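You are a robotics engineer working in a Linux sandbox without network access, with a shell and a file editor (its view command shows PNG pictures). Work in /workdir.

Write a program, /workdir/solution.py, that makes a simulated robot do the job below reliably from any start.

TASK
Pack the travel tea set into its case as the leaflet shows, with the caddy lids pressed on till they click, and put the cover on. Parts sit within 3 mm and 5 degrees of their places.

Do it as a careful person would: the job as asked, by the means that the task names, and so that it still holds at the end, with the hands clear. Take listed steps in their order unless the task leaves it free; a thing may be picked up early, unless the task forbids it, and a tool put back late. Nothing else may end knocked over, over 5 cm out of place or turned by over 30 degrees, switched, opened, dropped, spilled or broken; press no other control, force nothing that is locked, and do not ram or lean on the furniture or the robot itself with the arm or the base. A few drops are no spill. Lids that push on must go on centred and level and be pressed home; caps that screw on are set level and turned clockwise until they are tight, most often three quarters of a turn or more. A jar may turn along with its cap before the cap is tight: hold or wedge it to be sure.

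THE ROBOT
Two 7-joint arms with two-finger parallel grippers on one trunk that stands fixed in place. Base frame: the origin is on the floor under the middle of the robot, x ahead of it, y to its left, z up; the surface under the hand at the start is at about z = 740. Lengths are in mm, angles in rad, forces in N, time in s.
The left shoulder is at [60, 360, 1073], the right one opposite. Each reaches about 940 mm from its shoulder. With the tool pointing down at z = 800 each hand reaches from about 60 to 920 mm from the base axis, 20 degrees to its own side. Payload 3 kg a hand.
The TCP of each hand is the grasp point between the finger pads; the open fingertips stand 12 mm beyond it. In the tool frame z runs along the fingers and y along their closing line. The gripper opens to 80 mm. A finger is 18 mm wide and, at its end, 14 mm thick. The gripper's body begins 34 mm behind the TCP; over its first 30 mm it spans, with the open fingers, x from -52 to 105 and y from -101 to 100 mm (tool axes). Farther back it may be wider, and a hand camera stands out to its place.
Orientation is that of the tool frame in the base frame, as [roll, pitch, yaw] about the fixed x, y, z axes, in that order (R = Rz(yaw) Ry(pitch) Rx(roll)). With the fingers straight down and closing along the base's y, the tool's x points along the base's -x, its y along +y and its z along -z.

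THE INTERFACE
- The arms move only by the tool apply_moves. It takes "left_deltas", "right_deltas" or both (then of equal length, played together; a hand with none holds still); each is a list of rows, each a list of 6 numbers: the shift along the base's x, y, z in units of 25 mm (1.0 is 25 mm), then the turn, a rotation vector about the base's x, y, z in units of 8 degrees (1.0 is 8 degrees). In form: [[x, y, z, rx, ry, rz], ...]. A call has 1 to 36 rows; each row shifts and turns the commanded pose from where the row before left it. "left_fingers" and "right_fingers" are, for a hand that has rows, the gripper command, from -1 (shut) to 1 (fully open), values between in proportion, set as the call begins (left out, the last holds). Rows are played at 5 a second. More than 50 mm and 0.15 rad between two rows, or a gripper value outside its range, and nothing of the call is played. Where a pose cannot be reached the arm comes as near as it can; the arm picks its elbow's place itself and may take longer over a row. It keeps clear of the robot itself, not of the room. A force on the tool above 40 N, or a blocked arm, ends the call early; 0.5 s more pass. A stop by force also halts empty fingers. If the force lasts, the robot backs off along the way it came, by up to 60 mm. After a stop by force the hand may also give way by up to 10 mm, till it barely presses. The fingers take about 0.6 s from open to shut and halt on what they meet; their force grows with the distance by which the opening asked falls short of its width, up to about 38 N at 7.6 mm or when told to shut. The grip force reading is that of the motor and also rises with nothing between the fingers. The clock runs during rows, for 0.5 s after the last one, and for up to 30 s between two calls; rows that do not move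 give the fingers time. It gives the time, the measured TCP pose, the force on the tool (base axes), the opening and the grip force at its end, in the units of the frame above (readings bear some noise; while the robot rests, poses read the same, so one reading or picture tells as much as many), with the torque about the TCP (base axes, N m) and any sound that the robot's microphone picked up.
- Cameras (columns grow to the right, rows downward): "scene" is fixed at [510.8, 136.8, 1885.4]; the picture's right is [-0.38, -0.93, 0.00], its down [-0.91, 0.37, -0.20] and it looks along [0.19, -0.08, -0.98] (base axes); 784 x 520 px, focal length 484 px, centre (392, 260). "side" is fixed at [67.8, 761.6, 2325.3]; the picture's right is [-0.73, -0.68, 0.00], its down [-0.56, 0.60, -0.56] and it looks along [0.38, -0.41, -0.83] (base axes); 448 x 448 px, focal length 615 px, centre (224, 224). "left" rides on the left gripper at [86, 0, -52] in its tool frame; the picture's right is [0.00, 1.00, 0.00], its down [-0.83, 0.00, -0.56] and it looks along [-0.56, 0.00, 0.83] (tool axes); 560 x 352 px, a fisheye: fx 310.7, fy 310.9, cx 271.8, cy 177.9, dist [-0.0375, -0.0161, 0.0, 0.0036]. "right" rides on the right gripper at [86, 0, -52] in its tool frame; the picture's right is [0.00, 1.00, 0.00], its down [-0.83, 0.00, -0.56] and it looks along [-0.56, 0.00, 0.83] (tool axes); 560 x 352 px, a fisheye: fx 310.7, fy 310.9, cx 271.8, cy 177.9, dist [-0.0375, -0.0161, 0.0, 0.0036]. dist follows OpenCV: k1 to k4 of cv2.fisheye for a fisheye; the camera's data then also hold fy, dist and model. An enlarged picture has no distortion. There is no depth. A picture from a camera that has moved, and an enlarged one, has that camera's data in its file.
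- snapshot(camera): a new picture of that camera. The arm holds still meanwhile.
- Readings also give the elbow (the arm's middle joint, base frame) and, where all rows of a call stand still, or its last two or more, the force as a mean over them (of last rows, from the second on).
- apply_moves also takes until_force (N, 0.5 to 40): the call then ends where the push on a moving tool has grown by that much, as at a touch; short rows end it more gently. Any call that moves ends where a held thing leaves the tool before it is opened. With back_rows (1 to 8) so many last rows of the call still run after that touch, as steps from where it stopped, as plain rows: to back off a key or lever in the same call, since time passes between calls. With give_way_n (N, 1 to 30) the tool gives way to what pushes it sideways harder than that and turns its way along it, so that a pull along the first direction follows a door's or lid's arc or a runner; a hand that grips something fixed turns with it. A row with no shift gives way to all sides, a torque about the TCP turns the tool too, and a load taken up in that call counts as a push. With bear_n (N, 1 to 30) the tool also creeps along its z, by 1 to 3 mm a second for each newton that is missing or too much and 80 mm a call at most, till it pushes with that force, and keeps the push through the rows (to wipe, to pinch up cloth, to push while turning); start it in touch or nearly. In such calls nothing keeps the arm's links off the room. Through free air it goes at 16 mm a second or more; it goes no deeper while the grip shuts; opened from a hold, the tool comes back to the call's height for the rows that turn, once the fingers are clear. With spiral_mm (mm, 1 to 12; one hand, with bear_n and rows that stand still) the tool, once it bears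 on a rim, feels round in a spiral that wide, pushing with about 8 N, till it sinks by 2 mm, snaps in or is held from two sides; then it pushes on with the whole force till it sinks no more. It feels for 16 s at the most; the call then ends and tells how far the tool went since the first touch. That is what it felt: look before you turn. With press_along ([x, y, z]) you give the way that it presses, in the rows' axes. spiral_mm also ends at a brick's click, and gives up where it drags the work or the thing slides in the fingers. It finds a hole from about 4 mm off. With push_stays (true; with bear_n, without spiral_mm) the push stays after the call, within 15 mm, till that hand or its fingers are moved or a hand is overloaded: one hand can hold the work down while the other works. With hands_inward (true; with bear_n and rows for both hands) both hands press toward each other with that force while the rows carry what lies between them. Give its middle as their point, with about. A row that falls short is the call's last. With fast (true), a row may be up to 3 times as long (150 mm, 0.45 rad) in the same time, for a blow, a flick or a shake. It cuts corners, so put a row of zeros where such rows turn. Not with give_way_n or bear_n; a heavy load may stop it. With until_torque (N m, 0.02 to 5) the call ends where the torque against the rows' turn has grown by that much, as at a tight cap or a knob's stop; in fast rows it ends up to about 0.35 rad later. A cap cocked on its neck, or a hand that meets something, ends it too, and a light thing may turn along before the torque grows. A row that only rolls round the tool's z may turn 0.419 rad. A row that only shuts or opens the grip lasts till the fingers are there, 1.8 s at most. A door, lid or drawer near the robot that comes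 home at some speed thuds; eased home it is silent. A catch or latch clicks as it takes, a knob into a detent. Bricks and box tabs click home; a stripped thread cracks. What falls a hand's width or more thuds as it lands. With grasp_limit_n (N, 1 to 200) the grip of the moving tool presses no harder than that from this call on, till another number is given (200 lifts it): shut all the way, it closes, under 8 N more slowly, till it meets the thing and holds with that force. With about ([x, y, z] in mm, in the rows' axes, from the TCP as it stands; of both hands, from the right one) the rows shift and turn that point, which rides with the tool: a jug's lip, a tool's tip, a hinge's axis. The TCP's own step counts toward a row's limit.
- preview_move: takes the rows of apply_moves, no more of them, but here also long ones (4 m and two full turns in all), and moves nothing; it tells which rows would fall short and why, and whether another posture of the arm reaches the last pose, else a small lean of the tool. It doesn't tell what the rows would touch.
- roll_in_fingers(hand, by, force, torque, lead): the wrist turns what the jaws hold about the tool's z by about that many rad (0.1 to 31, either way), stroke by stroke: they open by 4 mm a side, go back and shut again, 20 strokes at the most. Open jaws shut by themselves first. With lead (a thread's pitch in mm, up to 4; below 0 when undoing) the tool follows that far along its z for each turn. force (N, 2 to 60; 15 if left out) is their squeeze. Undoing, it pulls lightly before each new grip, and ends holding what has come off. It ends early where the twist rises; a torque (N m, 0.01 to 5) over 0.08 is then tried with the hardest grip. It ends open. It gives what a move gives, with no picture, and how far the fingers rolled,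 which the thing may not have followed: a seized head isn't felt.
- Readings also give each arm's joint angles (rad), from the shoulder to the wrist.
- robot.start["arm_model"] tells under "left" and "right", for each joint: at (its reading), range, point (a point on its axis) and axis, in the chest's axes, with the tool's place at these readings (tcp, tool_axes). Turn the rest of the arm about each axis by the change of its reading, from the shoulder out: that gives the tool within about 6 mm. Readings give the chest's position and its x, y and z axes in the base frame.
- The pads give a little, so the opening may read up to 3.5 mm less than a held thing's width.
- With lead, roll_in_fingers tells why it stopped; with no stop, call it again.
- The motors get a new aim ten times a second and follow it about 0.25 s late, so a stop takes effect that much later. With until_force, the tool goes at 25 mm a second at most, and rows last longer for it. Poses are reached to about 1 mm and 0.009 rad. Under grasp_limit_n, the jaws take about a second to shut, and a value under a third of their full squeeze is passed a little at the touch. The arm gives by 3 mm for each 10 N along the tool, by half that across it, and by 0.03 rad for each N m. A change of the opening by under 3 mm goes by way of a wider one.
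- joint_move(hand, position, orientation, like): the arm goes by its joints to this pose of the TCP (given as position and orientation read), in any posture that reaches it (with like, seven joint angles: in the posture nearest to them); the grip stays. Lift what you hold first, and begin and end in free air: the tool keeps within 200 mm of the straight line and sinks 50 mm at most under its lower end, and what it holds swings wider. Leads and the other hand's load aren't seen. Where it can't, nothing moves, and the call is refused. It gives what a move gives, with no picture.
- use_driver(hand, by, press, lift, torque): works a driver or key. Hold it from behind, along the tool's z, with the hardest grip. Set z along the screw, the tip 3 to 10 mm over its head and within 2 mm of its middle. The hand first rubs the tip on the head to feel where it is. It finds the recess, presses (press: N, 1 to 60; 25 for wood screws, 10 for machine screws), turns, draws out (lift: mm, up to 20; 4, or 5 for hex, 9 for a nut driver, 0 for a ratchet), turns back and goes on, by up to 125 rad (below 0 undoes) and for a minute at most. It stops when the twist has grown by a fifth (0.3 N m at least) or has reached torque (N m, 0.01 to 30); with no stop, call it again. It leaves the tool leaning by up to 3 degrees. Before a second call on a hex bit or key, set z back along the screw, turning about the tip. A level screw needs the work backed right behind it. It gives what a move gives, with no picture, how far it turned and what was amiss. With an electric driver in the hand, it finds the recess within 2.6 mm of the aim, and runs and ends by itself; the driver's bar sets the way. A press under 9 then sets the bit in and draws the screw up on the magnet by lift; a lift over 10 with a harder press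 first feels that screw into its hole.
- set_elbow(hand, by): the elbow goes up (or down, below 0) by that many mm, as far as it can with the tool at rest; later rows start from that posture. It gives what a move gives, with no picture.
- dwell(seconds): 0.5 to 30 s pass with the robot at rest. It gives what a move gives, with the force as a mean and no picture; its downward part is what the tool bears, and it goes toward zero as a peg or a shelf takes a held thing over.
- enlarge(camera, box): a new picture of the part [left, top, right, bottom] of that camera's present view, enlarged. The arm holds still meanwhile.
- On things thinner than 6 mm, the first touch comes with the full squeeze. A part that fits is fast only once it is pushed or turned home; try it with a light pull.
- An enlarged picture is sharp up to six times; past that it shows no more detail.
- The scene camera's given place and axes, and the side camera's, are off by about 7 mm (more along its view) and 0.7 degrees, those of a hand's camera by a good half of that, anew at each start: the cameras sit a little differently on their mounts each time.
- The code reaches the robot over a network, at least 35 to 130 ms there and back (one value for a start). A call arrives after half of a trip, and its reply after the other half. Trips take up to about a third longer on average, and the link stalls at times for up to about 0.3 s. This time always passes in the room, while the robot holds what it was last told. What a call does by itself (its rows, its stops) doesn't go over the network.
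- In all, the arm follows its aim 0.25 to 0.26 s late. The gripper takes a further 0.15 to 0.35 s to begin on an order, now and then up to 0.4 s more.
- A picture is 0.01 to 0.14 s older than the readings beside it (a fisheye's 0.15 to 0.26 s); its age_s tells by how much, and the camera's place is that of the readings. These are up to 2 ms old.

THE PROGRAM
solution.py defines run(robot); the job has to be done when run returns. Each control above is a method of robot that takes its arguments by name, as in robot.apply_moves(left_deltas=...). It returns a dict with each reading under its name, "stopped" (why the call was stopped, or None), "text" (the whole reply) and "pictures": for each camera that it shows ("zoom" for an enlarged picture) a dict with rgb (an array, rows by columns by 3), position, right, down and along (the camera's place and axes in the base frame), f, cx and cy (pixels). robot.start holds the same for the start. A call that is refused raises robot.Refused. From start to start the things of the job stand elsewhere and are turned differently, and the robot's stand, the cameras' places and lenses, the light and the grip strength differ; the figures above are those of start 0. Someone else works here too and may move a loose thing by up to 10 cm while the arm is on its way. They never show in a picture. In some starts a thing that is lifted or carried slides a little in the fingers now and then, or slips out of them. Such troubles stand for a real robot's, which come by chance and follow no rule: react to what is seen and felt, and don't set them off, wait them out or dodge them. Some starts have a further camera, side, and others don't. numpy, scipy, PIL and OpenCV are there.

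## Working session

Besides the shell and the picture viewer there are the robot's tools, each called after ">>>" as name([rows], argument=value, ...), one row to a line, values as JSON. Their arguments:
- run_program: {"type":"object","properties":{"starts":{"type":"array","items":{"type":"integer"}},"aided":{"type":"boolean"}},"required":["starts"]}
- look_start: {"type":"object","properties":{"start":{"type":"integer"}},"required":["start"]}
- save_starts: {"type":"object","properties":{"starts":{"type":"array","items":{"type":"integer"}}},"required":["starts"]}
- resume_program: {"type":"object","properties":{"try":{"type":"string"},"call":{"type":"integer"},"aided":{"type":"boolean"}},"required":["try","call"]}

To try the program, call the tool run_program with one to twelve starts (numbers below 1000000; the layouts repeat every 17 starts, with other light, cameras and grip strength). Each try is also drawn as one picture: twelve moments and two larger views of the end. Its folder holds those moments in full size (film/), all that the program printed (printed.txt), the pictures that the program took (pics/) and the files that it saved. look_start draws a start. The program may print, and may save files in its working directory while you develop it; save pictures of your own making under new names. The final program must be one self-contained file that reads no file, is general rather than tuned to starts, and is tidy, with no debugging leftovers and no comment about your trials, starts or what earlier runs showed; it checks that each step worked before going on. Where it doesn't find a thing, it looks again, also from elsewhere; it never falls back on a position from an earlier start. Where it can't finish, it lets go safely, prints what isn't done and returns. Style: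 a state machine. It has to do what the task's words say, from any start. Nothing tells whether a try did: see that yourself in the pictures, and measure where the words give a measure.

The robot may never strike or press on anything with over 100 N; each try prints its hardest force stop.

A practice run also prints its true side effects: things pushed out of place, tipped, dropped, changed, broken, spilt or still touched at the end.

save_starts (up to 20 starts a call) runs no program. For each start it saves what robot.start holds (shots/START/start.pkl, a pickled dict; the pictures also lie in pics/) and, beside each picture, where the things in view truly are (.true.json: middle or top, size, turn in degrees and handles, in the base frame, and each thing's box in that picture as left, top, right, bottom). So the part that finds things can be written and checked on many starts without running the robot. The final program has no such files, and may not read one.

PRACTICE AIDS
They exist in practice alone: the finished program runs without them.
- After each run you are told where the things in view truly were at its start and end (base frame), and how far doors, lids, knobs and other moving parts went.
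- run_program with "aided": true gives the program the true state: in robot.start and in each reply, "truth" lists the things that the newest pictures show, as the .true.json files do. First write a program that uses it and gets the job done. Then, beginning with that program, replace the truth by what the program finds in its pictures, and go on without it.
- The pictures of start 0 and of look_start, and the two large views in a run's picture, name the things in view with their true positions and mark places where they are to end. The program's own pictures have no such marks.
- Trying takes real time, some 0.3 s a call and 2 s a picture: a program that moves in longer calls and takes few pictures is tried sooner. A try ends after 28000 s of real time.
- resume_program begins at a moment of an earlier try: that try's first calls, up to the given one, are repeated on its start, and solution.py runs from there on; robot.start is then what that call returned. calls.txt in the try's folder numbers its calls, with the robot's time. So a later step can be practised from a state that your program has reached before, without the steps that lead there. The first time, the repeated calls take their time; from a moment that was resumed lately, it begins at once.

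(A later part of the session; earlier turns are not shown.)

View /workdir/runs/029_start126/film.png

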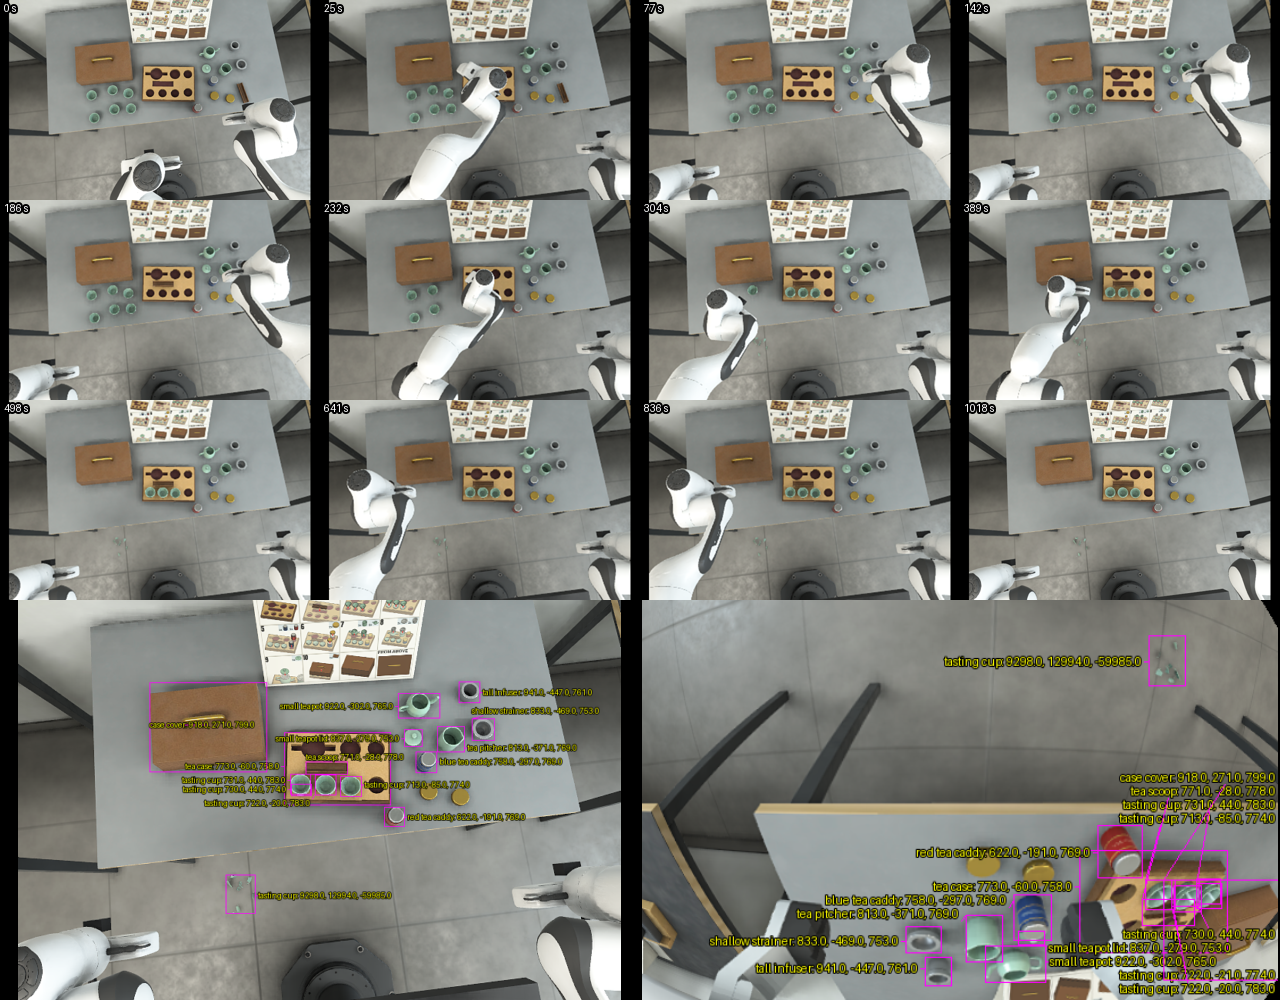

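```bash
cd /workdir && ls && wc -l src/*.py && cat src/f_job.py
```

```text
__pycache__
dev
mk.sh
pics
runs
shots
solution.py
src
src_018
src_021
src_024
src_025
src_028
start0
tmp
   467 src/a_shapes.py
   308 src/b_vision.py
   240 src/c_search.py
   260 src/d_robot.py
   255 src/e_plan.py
   756 src/f_job.py
  2286 total


# ---------------------------------------------------------------- the job

TABLE = 740.0       # about; it is measured by touch
FINGERTIP = np.array([0.0, 0.0, 12.0])
TOLERANCE = (3.0, 5 * DEG)
NESTING = 9.0       # a cup stands so much higher than the one that it sits in
EASY_REACH = 855.0  # from a shoulder, along the table
PATIENCE = 16       # so many plans and troubles in a row, with nothing packed in between, end the job
TIME_LIMIT = 3000.0     # s


@dataclass(eq=False)
class Slot:
    """A place in the case, as the leaflet shows it."""
    step: int
    name: str
    kind: Kind
    place: tuple            # x, y and z in the case's frame
    host: "Slot" = None     # the slot whose thing it rests on
    play: float = 0.0       # how far off its host's middle it may be set
    thing: Thing = None     # what has been packed there
    corrections: int = 0    # how often it was set anew


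def leaflet_slots():
    """The places in the order in which they are filled."""
    def pocket(step, name, kind, key):
        return Slot(step, name, kind, (*POCKETS[key][:2], POCKET_FLOOR))

    def on(step, name, kind, host, height, play=0.0):
        return Slot(step, name, kind, tuple(np.add(host.place, UP * height)), host, play)

    cups = [pocket(3, f"lower cup {i}", CUP, f"cup {i}") for i in (1, 2, 3)]
    blue, red = pocket(5, "blue caddy", BLUE_CADDY, "blue"), pocket(5, "red caddy", RED_CADDY, "red")
    pitcher, teapot = pocket(7, "pitcher", PITCHER, "pitcher"), pocket(7, "teapot", TEAPOT, "teapot")
    infuser = on(8, "infuser", INFUSER, teapot, 15.5, 0.7)
    return [Slot(2, "scoop", SCOOP, (np.mean(SCOOP_SLOT[:2]), np.mean(SCOOP_SLOT[2:]), SLOT_FLOOR)), *cups,
            *(on(4, f"upper cup {i}", CUP, cup, NESTING, 1.0) for i, cup in enumerate(cups, 1)), blue, red,
            *(on(6, f"lid of the {tin.name}", CADDY_LID, tin, 50.0) for tin in (blue, red)), pitcher, teapot,
            on(8, "strainer", STRAINER, pitcher, 40.0, 0.6), infuser,
            on(9, "teapot lid", TEAPOT_LID, infuser, 37.5, 0.7), Slot(10, "cover", COVER, (0, 0, CASE_RIM))]


class State(Enum):
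    CALIBRATE = auto()
    SURVEY = auto()
    LOCATE = auto()
    CHOOSE = auto()
    APPROACH = auto()
    GRASP = auto()
    TUG = auto()
    DRAG = auto()
    PUSH = auto()
    CARRY = auto()
    SEAT = auto()
    RELEASE = auto()
    PRESS = auto()
    VERIFY = auto()
    INSPECT = auto()
    RECOVER = auto()
    PUT_BACK = auto()
    FINISH = auto()
    DONE = auto()


def surroundings(point, radius, height):
    return np.vstack([circle(*point[:2], point[2] + z, radius, radius / 3)[0] for z in (0, height)])


class Job:
    """The state machine. Each state is a method that returns the next state, or raises Trouble."""

    def __init__(self, robot):
        self.rig, self.slots, self.table = Rig(robot), leaflet_slots(), TABLE
        self.case, self.loose, self.newcomers = None, [], []
        self.search = self.first_image = self.table_top = None
        self.slot = self.plan = self.held = None
        self.patience, self.clicked, self.inspected = PATIENCE, False, False

    def run(self, state=State.CALIBRATE):
        while state is not State.DONE:
            try:
                state = getattr(self, state.name.lower())()
            except (Trouble, self.rig.robot.Refused) as trouble:
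                print(f"{state.name.lower()}: {trouble}")
                self.patience -= 1
                if state is State.FINISH:
                    state = State.DONE
                else:
                    state = State.FINISH if self.exhausted() else State.RECOVER
        left = [slot.name for slot in self.slots if not slot.thing or self.misfit(slot, slot.thing) > 1]
        print("Not done: " + ", ".join(left) if left else "The tea set is packed and the cover is on.")

    # ---- what is where

    @property
    def arm(self):
        return self.plan.arm

    @property
    def idle_arm(self):
        return next(arm for arm in self.rig.arms if arm is not self.arm)

    def exhausted(self):
        return self.patience < 0 or self.rig.readings["t"] > TIME_LIMIT

    def nearest_arm(self, point):
        return min(self.rig.arms, key=lambda arm: norm(arm.shoulder - point))

    def open_slots(self):
        return [slot for slot in self.slots if not slot.thing]

    def packed(self):
        return [slot.thing for slot in self.slots if slot.thing]

    def topmost(self):
        """The filled slots with nothing packed on them."""
        hosts = [slot.host for slot in self.slots if slot.thing]
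        return [slot for slot in self.slots if slot.thing and slot not in hosts]

    def others(self, *but):
        return [thing for thing in [self.case, *self.packed(), *self.loose] if thing and thing not in but]

    def missing(self):
        wanted = [slot.kind for slot in self.open_slots()]
        for thing in self.loose:
            wanted.remove(thing.kind)
        return wanted

    def is_holding(self):
        return bool(self.held) and self.arm.width > 5 and self.arm.reading("gripper_force") > 3

    def stands_on_table(self, thing):
        return lean_of(thing.pose) < 6 * DEG and thing.position[2] < self.table + 3

    def misfit(self, slot, thing):
        """How far the thing is from the slot's place, as a share of what is allowed."""
        miss = inverse(self.case.pose @ upright(*slot.place)) @ thing.pose
        turn = abs(wrap(yaw_of(miss), thing.kind.period)) if thing.kind.period else 0.0
        return max(norm(miss[:3, 3]) / TOLERANCE[0], max(lean_of(miss), turn) / TOLERANCE[1])

    def goal(self, slot):
        """The slot's place, or the nearest to it that its host allows."""
        goal = self.case.pose @ upright(*slot.place)
        if slot.host and slot.host.thing:
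            aside = (carry(slot.host.thing.pose, UP * slot.host.kind.height) - goal[:3, 3]) * (1, 1, 0)
            goal = shifted(goal, unit(aside) * max(norm(aside) - slot.play, 0))
        return goal

    def destination(self):
        """The held thing's goal, turned as planned."""
        if not self.slot:
            return self.plan.goal
        goal = self.goal(self.slot)
        spin = yaw_of(self.plan.goal) - yaw_of(goal)
        period = self.held.kind.period
        return goal @ upright(0, 0, 0, spin - wrap(spin, period) if period else spin)

    def place(self, thing, pose):
        """Notes a thing's new pose; the case takes its contents along."""
        if thing is self.case:
            for content in self.packed():
                content.pose = pose @ inverse(thing.pose) @ content.pose
        thing.pose = pose

    def refit(self, thing, views, reach=4.0, give=np.inf, axes=np.eye(3)[:2]):
        """Fits a thing anew within reach of its known pose along two axes. Returns whether it is there.

        It keeps its height and its lean, unless the pictures put them off by more than give (mm or 1.5 degrees each).
        """
        others = self.others(thing)
        near, far = Thing(thing.kind, thing.pose), Thing(thing.kind, thing.pose)
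        slide(far, views[0], others, reach, max(0.5, reach / 8), axes)
        best = near if fit_well(near, views, others) > fit_well(far, views, others) - 0.02 else far
        free = Thing(thing.kind, best.pose)
        if fit(free, views, others, FREE, (3.0, 2.0, 1.2, 0.7, 0.5)) < 0.42 and best.match < 0.42:
            return False
        change = difference(free.pose, best.pose)
        if max(abs(change[2]), norm(change[3:5]) / (1.5 * DEG)) > give and free.match > best.match + 0.03 * give:
            best = free
        self.place(thing, best.pose)
        thing.match = best.match
        return True

    def find_case_again(self, search):
        """Follows the case if it has been moved. Under a fallen cover it cannot be seen."""
        if self.refit(self.case, [search.view], 8.0):
            return
        cover = self.missing() == [COVER] and find_cover(search)
        if cover and norm(cover.position - self.case.position) < 200:
            return
        for guess in search.guesses(CASE):
            turn = wrap(yaw_of(guess) - yaw_of(self.case.pose), np.pi)
            self.place(self.case, upright(*guess[:3, 3], yaw_of(self.case.pose) + turn))
            moved = Thing(CASE, self.case.pose)
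            search.settle(moved, self.packed())
            self.place(self.case, moved.pose)
            if self.refit(self.case, [search.view]):
                return
        raise Trouble("the case is not in sight")

    # ---- plans

    def planner(self, thing, others=None, manner=Manner.LIFT):
        return Planner(self.rig.arms, thing, others or self.others(thing), self.table, manner)

    def detour(self, thing, spots, goal, later):
        """A move of the thing to one of the spots, from where the later planner takes it to the goal."""
        lift = self.planner(thing).by_way_of(spots, goal, later)
        if lift and lift.cost < 12 or not thing.kind.mouth or not self.stands_on_table(thing):
            return lift
        return cheapest([lift, self.planner(thing, manner=Manner.HOOK).by_way_of(spots, goal, later)])

    def places(self, thing):
        """Points on the table, those first that are near the thing and near a shoulder."""
        def effort(spot):
            return norm(spot - thing.position) + min(norm(spot[:2] - arm.shoulder[:2]) for arm in self.rig.arms) / 2

        places = [spot for spot in workspace_grid(self.table, 25.0).reshape(-1, 3)
                  if cv2.pointPolygonTest(self.table_top, tuple(spot[:2]), True) > 0]
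        return np.array(sorted(places, key=effort))

    def spots(self, thing):
        """Upright poses for the thing on the table."""
        turns = np.array([0, -25, 25, -50, 50] if thing.kind.period else [0]) * DEG
        return [upright(*place, yaw_of(thing.pose) + turn) for place in self.places(thing) for turn in turns]

    def crowding(self, thing, points):
        """A cost for having the thing's middle over the points: other things are near, or the shoulders far."""
        low = points * (1, 1, 0) + UP * (self.table + 12)
        gap = np.min([other.distance(low) for other in self.others(thing)], 0) - thing.kind.radius
        stretch = np.min([norm((low - arm.shoulder)[..., :2]) for arm in self.rig.arms], 0)
        return np.maximum(100 - gap, 0) ** 2 / 400 + np.maximum(stretch - 720, 0) / 30

    def sets_anew(self, slot, thing):
        """Whether a thing sits near enough to the limit of its place to be taken up again; this is counted."""
        misfit = self.misfit(slot, thing)
        if misfit < (1.0 if thing.kind in (CADDY_LID, COVER) else 0.8) or slot.corrections >= 2:
            return False
        slot.corrections += 1
        return misfit > 1.3 or bool(self.planner(thing).direct(self.goal(slot)))

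    def candidates(self, slot):
        goal = self.goal(slot)[:3, 3]
        return sorted((thing for thing in self.loose if thing.kind is slot.kind), key=lambda t: norm(t.position - goal))

    def early_plan(self):
        """A move of the teapot, if the tall caddies, once in the case, would bar the way to it."""
        slot = next(slot for slot in self.slots if slot.kind is TEAPOT)
        earlier = [s for s in self.slots[:self.slots.index(slot)] if not s.thing]
        if [s.kind for s in earlier[:2]] != [BLUE_CADDY, RED_CADDY]:
            return None
        teapot, goal = self.candidates(slot)[0], self.goal(slot)
        staying = [thing for thing in self.others(teapot) if thing not in self.loose
                   or all(thing.kind is not s.kind for s in earlier)]
        later = self.planner(teapot, staying + [Thing(s.kind, self.goal(s)) for s in earlier])
        late = later.direct(goal) or later.by_way_of(self.spots(teapot), goal, later)
        if late and late.cost < 16:
            return None
        early = self.detour(teapot, self.spots(teapot), goal, later)
        return early if early and (not late or early.cost < late.cost - 2) else None

    def righting_plan(self, thing):
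        places, chosen = self.places(thing), []
        for place in places[np.argsort(self.crowding(thing, places) + np.arange(len(places)) / 100)[:40]]:
            if all(norm(place - other) > 70 for other in chosen):
                chosen.append(place)
        return self.planner(thing).righting(np.array(chosen[:3]))

    def push_plan(self, thing):
        """A push into the open, for a thing on the table that the fingers cannot get round."""
        def crowding(point):
            return self.crowding(thing, point) + max(-cv2.pointPolygonTest(self.table_top, tuple(point[:2]), True), 0)

        on_table = thing.skin()[:, 2].min() < self.table + 3
        return self.planner(thing, manner=Manner.PUSH).push(crowding) if on_table else None

    def clearing_plan(self, thing):
        """A move that takes one of the thing's neighbours out of the way."""
        def distance(pose):
            return norm(pose[:3, 3] - thing.position)

        neighbours = [other for other in self.loose if other.kind is not COVER and 0 < distance(other.pose) < 150]
        for other in sorted(neighbours, key=lambda other: distance(other.pose)):
            goal = self.goal(next(slot for slot in self.open_slots() if slot.kind is other.kind))
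            for far in (210, distance(other.pose) + 45):
                spots = [spot for spot in self.spots(other) if distance(spot) > far]
                plan = self.detour(other, spots, goal, self.planner(other))
                if plan:
                    return plan
        return None

    def case_plan(self):
        """A tug on the case, if it stands so far out that a place in it is hard to reach."""
        slots = self.open_slots()
        places = np.array([slot.place for slot in slots])
        shoulders = np.array([self.nearest_arm(self.candidates(slot)[0].position).shoulder for slot in slots])

        def stretch(pose):
            return norm((carry(pose, places) - shoulders)[:, :2]).max()

        if stretch(self.case.pose) < EASY_REACH + 12 or any(slot.thing for slot in self.slots[1:4]):
            return None
        planner = self.planner(self.case, self.loose, Manner.TUG)
        steps = [np.array([x, y, 0, 0, 0, turn * DEG]) for x in range(-130, 1, 10) for y in range(-60, 61, 10)
                 for turn in (0, -6, 6, -12, 12)]
        goals = (nudged(self.case.pose, step) for step in sorted(steps, key=lambda s: norm(s[:2]) + 50 * abs(s[5])))
        plans = (planner.direct(goal) for goal in goals if stretch(goal) < EASY_REACH)
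        return next(filter(None, plans), None)

    def drag_plan(self, cover):
        """A pull on the cover's top that brings its handle within reach."""
        arm = self.nearest_arm(cover.position)
< truncated lines 339-491 >
...          if CUP in self.missing():
                stack = [other for other in self.packed() if norm(other.position - cup.position) < 15]
                top = fit_from([cup.pose, shifted(cup.pose, UP * NESTING)], CUP, views, self.others(*stack), FREE)
                if top.match > 0.5 and top.middle[2] - cup.middle[2] > 0.6 * NESTING:
                    self.note(top)

    def look_for_missing(self):
        """Searches the table from the hands' cameras for what the scene camera did not show."""
        for arm in self.rig.arms if self.missing() else ():
            self.park(but=arm)
            for target in np.array([(720, 380, 0), (900, 340, 0), (850, 60, 0)]) * (1, arm.side, 0) + UP * self.table:
                viewpoint = arm.viewpoint(target, 380.0, tool_axes(arm.bearing(target), 15 * DEG))
                if self.missing() and viewpoint is not None:
                    arm.swing(viewpoint, rest=2)
                    view = self.rig.look(arm.name, surroundings(target, 230.0, 60.0))
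                    self.loose += Search(view, self.table).find(self.missing(), self.others())

    # ---- the states

    def calibrate(self):
        """Finds the case, and on it the table's height and the corrections of the cameras' mounts."""
        self.park()
        scene = View(self.rig.call("snapshot", camera="scene")["pictures"]["scene"], self.rig.mounts["scene"])
        guesses = Search(scene, self.table).guesses(CASE)
        if not guesses:
            raise Trouble("the case is not in sight")
        case, mounts = Thing(CASE, guesses[0]), self.rig.mounts
        for arm in self.rig.arms:
            views = self.views_of_case(arm, case, ((-40, -8, 0, 0, 280), (10, 0, -22, -110, 270), (10, 0, 22, 110, 270),
                                                   (90, 0, 14 * arm.side, 0, 260), (160, 18, 0, 0, 230)))
            for height_is_known in (False, True) if arm is self.rig.arms[0] else (True,):
                slack = [30, 30, 1e-6 if height_is_known else 5, 1e-6, 1e-6, 0.1]
                mount = calibrate(views, case, slack) if len(views) > 2 else None
                if mount is None:
                    raise Trouble(f"the {arm.name} camera's views of the case do not agree")
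                if not height_is_known:
                    self.table = case.pose[2, 3] = self.touch_cork(arm, case)
            mounts[arm.name] = mount
            arm.park()
        view = self.rig.panorama(case.middle + 1.3 * (case.skin() - case.middle))
        mount = calibrate([view], case, np.full(6, 1e-6))
        if mount is None:
            raise Trouble("the scene camera's view of the case does not agree")
        self.case, mounts["scene"] = case, mount
        return State.SURVEY

    def survey(self):
        """Finds the case, and the things that stand on the table."""
        self.park()
        view = self.rig.panorama(workspace_grid(self.table, 20.0).reshape(-1, 3))
        untouched = [thing for thing in self.loose if not self.plan or thing is not self.plan.thing]
        self.search, self.loose = Search(view, self.table), []
        self.find_case_again(self.search)
        self.loose = self.search.find(self.missing(), self.others())
        if self.first_image is None:
            self.first_image, untouched = view.image, self.loose
            self.table_top = cv2.convexHull(np.float32([thing.position[:2] for thing in self.others()]))
        self.newcomers = [thing for thing in self.loose
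                          if all(norm(thing.position - old.position) > 4 for old in untouched)]
        return State.LOCATE if self.newcomers or self.missing() else State.CHOOSE

    def locate(self):
        """Looks closely at what has turned up in a new place, and for what is missing: it may have fallen over."""
        for thing in self.newcomers:
            self.loose.remove(thing)
            if thing.kind is not COVER:
                self.examine(thing.kind, thing.middle, [thing.pose])
        if COVER in self.missing() and self.note(find_cover(self.search)):
            self.inspected &= self.misfit(self.slots[-1], self.loose[-1]) < 5
        for kind in self.missing():
            for site in strange_sites(kind, self.search, self.first_image, self.others()):
                if self.examine(kind, site, []):
                    break
        self.look_in_stacks()
        self.look_for_missing()
        return State.CHOOSE

    def choose(self):
        """Plans a move: of what has fallen, or the easiest of the leaflet's next step, or one that makes way."""
        waiting, self.slot, self.plan = self.open_slots(), None, None
        self.patience -= 1
        if not waiting or self.exhausted():
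            return State.FINISH
        due = list({slot.kind: slot for slot in reversed(waiting) if slot.step == waiting[0].step}.values())[::-1]
        pairs = [(thing, next(slot for slot in waiting if slot.kind is thing.kind)) for thing in self.loose
                 if not self.stands_on_table(thing)][:1]
        if waiting[0].kind is COVER and not self.inspected:
            if not pairs:
                return State.INSPECT
            due = []
        if not pairs and not self.missing():
            self.plan = self.case_plan() or self.early_plan()
        pairs = pairs or [(thing, slot) for slot in due for thing in self.candidates(slot)[:2]]
        if not pairs:
            raise Trouble(f"the {due[0].name} is not in sight")
        if not self.plan:
            self.plan, self.slot = self.best_move(pairs, due)
        return State.APPROACH

    def approach(self):
        """Hovers over the thing and measures where it is."""
        arm, thing = self.arm, self.plan.thing
        self.park(but=arm)
        self.travel(arm, self.over(thing, thing.pose @ self.plan.grasp, 45), self.plan.opening)
        view, before = self.look_at(thing, 20.0), thing.pose
        if thing.kind in (TEAPOT, PITCHER) and self.stands_on_table(thing):
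            orient(thing, view, self.others(thing), 8)
        if not self.refit(thing, [view], 8.0, 4.0):
            raise Trouble(f"the {thing.kind.name} is not where it was")
        if norm(difference(thing.pose, before)[3:]) > 8 * DEG:
            return State.CHOOSE
        return {Manner.DRAG: State.DRAG, Manner.PUSH: State.PUSH}.get(self.plan.manner, State.GRASP)

    def grasp(self):
        """Comes down and takes hold of the thing."""
        arm, thing, plan = self.arm, self.plan.thing, self.plan
        self.come_down()
        plan.pick, plan.grasp, self.held = arm.pose, inverse(thing.pose) @ arm.pose, thing
        if plan.manner is Manner.HOOK:
            arm.grip(2 * np.sqrt(thing.kind.mouth[0] ** 2 - 7 ** 2) - 26, 6)
            return State.TUG
        arm.grip(0.0, 6, grasp_limit_n=thing.kind.squeeze)
        width = arm.width
        if not (self.is_holding() and (thing.toppled or -6 < width - thing.kind.width < 3.5)):
            self.let_go()
            raise Trouble(f"the fingers closed to {width:.0f} mm on the {thing.kind.name}")
        return State.CARRY if plan.manner is Manner.LIFT else State.TUG

    def tug(self):
        """Slides a thing that the fingers reach only by its near side."""
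        arm, thing = self.arm, self.held
        stopped = arm.play([shifted(self.plan.goal, UP / 2) @ self.plan.grasp], 6.0, until_force=12.0)
        moved = arm.pose @ inverse(self.plan.grasp)
        self.place(thing, upright(*moved[:2, 3], self.table, yaw_of(moved)))
        if stopped:
            self.let_go()
            raise Trouble(f"the {thing.kind.name} did not slide freely")
        return State.RELEASE

    def drag(self):
        """Presses the shut fingers on the cover's top and draws it nearer."""
        arm, cover = self.arm, self.plan.thing
        touch, pull = cover.pose @ self.plan.grasp, self.plan.goal[:3, 3] - cover.position
        arm.move(shifted(touch, UP * 16))
        if not arm.play([shifted(touch, -UP * 4)], 3.0, until_force=4.0):
            raise Trouble("the cover's top is not where it was seen")
        count = int(norm(pull) / 5) + 1
        arm.apply([np.r_[pull / count, 0, 0, 0] / ROW_UNITS] * count, bear_n=14.0, press_along=[0, 0, -1])
        arm.move(shifted(arm.pose, UP * 60))
        return State.SURVEY

    def push(self):
        """Pushes a thing into the open."""
        arm, way = self.arm, self.plan.goal[:3, 3] - self.plan.thing.position
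        self.come_down()
        arm.play([shifted(arm.pose, way)], 4.0, until_force=8.0)
        arm.move(shifted(arm.pose, -8 * unit(way)), shifted(arm.pose, UP * 70 - 8 * unit(way)), stride=20.0)
        return State.SURVEY

    def carry(self):
        """Brings the thing over its place, and measures both."""
        arm, thing, goal = self.arm, self.held, self.destination()
        self.travel(arm, self.raised(goal, 30, 20) if thing.kind is COVER else self.raised(goal, 8, 14))
        height = arm.pose[2, 3] - goal[2, 3] + 10
        view = self.watch(goal[:3, 3]) if thing.kind is COVER else self.look_around(goal[:3, 3], 85.0, height)
        self.plan.attempts += 1
        thing.pose = arm.pose @ inverse(self.plan.grasp)
        if thing.kind is COVER:
            there = (self.refit(thing, [view], 4.0, 0.0) and thing.match > 0.6
                     or self.refit(thing, [view], 16.0, 0.0, arm.pose[:3, [0, 2]].T))
        else:
            there = fit_held(thing, view, self.others(thing), arm.pose[:3, 1]) > 0.4
        if not (there and self.is_holding()):
            raise Trouble(f"the {thing.kind.name} is not in the fingers as it was")
        self.plan.grasp = inverse(thing.pose) @ arm.pose
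        if self.slot and not self.refit(self.case, [view]):
            raise Trouble("the case is not where it was")
        if self.slot and self.slot.host:
            host, axes = self.slot.host.thing, self.slot.host.thing.pose[:3, :3]
            self.refit(host, [view], 2.0)
            host.pose = make_pose(host.position, axes)
        return State.SEAT

    def seat(self):
        """Lowers the thing until it sits; on a rim, it feels for the opening."""
        arm, thing, goal = self.arm, self.held, self.destination()
        foot = inverse(self.plan.grasp)[:3, 3]

        def short():
            return carry(arm.pose, foot)[2] - goal[2, 3]

        def lower(to):
            return arm.play([shifted(arm.pose, UP * (to - short()))], 5.0, until_force=6.0)

        if self.slot:
            if arm.play([self.raised(goal, 3, 3)], 16.0, until_force=8.0):
                raise Trouble(f"the {thing.kind.name} met something over its place")
            arm.trim(self.raised(goal, 3, 3), foot, turn=(0.25 if thing.kind is COVER else 0.9) * DEG)
            if self.slot.play and not lower(3.0):
                arm.trim(shifted(goal, UP * 3) @ self.plan.grasp, foot, turn=2 * DEG, tries=2)
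        else:
            arm.move(self.raised(goal, 8, 14))
        lower(-2.5 if self.slot else -5.0)
        self.clicked = bool(self.rig.readings["heard"])
        allowed = 2.2 if self.slot and thing.kind is not CADDY_LID else 6.5
        if short() > allowed and self.slot and self.is_holding():
            arm.apply(np.zeros((2, 6)), bear_n=9.0, spiral_mm=3.0, press_along=[0, 0, -1])
            self.clicked = bool(self.rig.readings["heard"])
        if short() > allowed:
            raise Trouble(f"the {thing.kind.name} stopped {short():.0f} mm short of its place")
        thing.pose = goal
        return State.RELEASE

    def release(self):
        self.let_go()
        if lean_of(self.plan.goal) > DEG:
            return State.SURVEY
        return State.PRESS if self.slot and self.slot.kind is CADDY_LID and not self.clicked else State.VERIFY

    def press(self):
        """Presses a caddy lid home with the shut fingers."""
        arm, lid = self.arm, self.plan.thing
        home = make_pose(carry(lid.pose, UP * lid.kind.height) + FINGERTIP, tool_axes(arm.split(arm.pose)[3]))
        arm.move(shifted(home, UP * 14), opening=0.0, rest=3)
        arm.trim(shifted(home, UP * 14), FINGERTIP, 0.7)
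        arm.play([shifted(arm.pose, -UP * 29)], 2.0, until_force=36.0)
        self.clicked, left = bool(self.rig.readings["heard"]), arm.pose[2, 3] - home[2, 3]
        arm.move(shifted(home, UP * 45), opening=60.0, rest=2)
        if not self.clicked and left > 2.0:
            raise Trouble("the caddy lid did not click")
        return State.VERIFY

    def verify(self):
        """Looks whether the thing sits in its place; one that is off stays loose and is set anew."""
        thing, slot = self.plan.thing, self.slot
        margin = max(75.0 - thing.kind.radius, 20.0)
        view = self.watch(thing.position) if thing.kind is COVER else self.look_at(thing, margin)
        if slot and thing.kind is not COVER:
            self.refit(self.case, [view])
        reach = 4.0 if self.plan.manner is Manner.LIFT else 12.0
        if not self.refit(thing, [view], reach, np.inf if thing.kind is CADDY_LID and self.clicked else 2.0):
            raise Trouble(f"the {thing.kind.name} is not where it was put")
        if slot and not self.sets_anew(slot, thing):
            self.loose.remove(thing)
            slot.thing, self.patience = thing, PATIENCE
        return State.CHOOSE

    def inspect(self):
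        """Looks over the contents before the cover hides them; what has left its place is packed again."""
        views, self.inspected = self.overview(), True
        for slot in self.topmost():
            there = self.refit(slot.thing, views, 3.0, 2.0)
            if not there or self.sets_anew(slot, slot.thing):
                self.loose += [slot.thing] if there else []
                slot.thing, self.inspected = None, False
        if self.missing():
            raise Trouble("not in the case: " + ", ".join(kind.name for kind in self.missing()))
        return State.CHOOSE

    def recover(self):
        """Tries once more to seat what is still held, or else puts it back; frees an empty hand."""
        if self.held and self.plan.manner is not Manner.LIFT:
            self.let_go()
        if self.is_holding():
            return State.CARRY if self.plan.attempts < 2 and self.patience > 1 else State.PUT_BACK
        self.held = None
        for arm in self.rig.arms:
            if arm.pose[2, 3] < HIGH - 20:
                arm.move(shifted(arm.pose, UP * 60), stride=20.0)
        return State.SURVEY if self.case else State.CALIBRATE

    def put_back(self):
        """Sets the held thing down where it was taken."""
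        self.travel(self.arm, shifted(self.plan.pick, UP * 25))
        self.arm.play([shifted(self.plan.pick, -UP * 4)], 5.0, until_force=6.0)
        self.held.pose = self.arm.pose @ inverse(self.plan.grasp)
        self.let_go()
        return State.SURVEY

    def finish(self):
        """Leaves the hands empty and clear."""
        if self.is_holding():
            self.put_back()
        self.park()
        return State.DONE


def run(robot):
    Job(robot).run()
```

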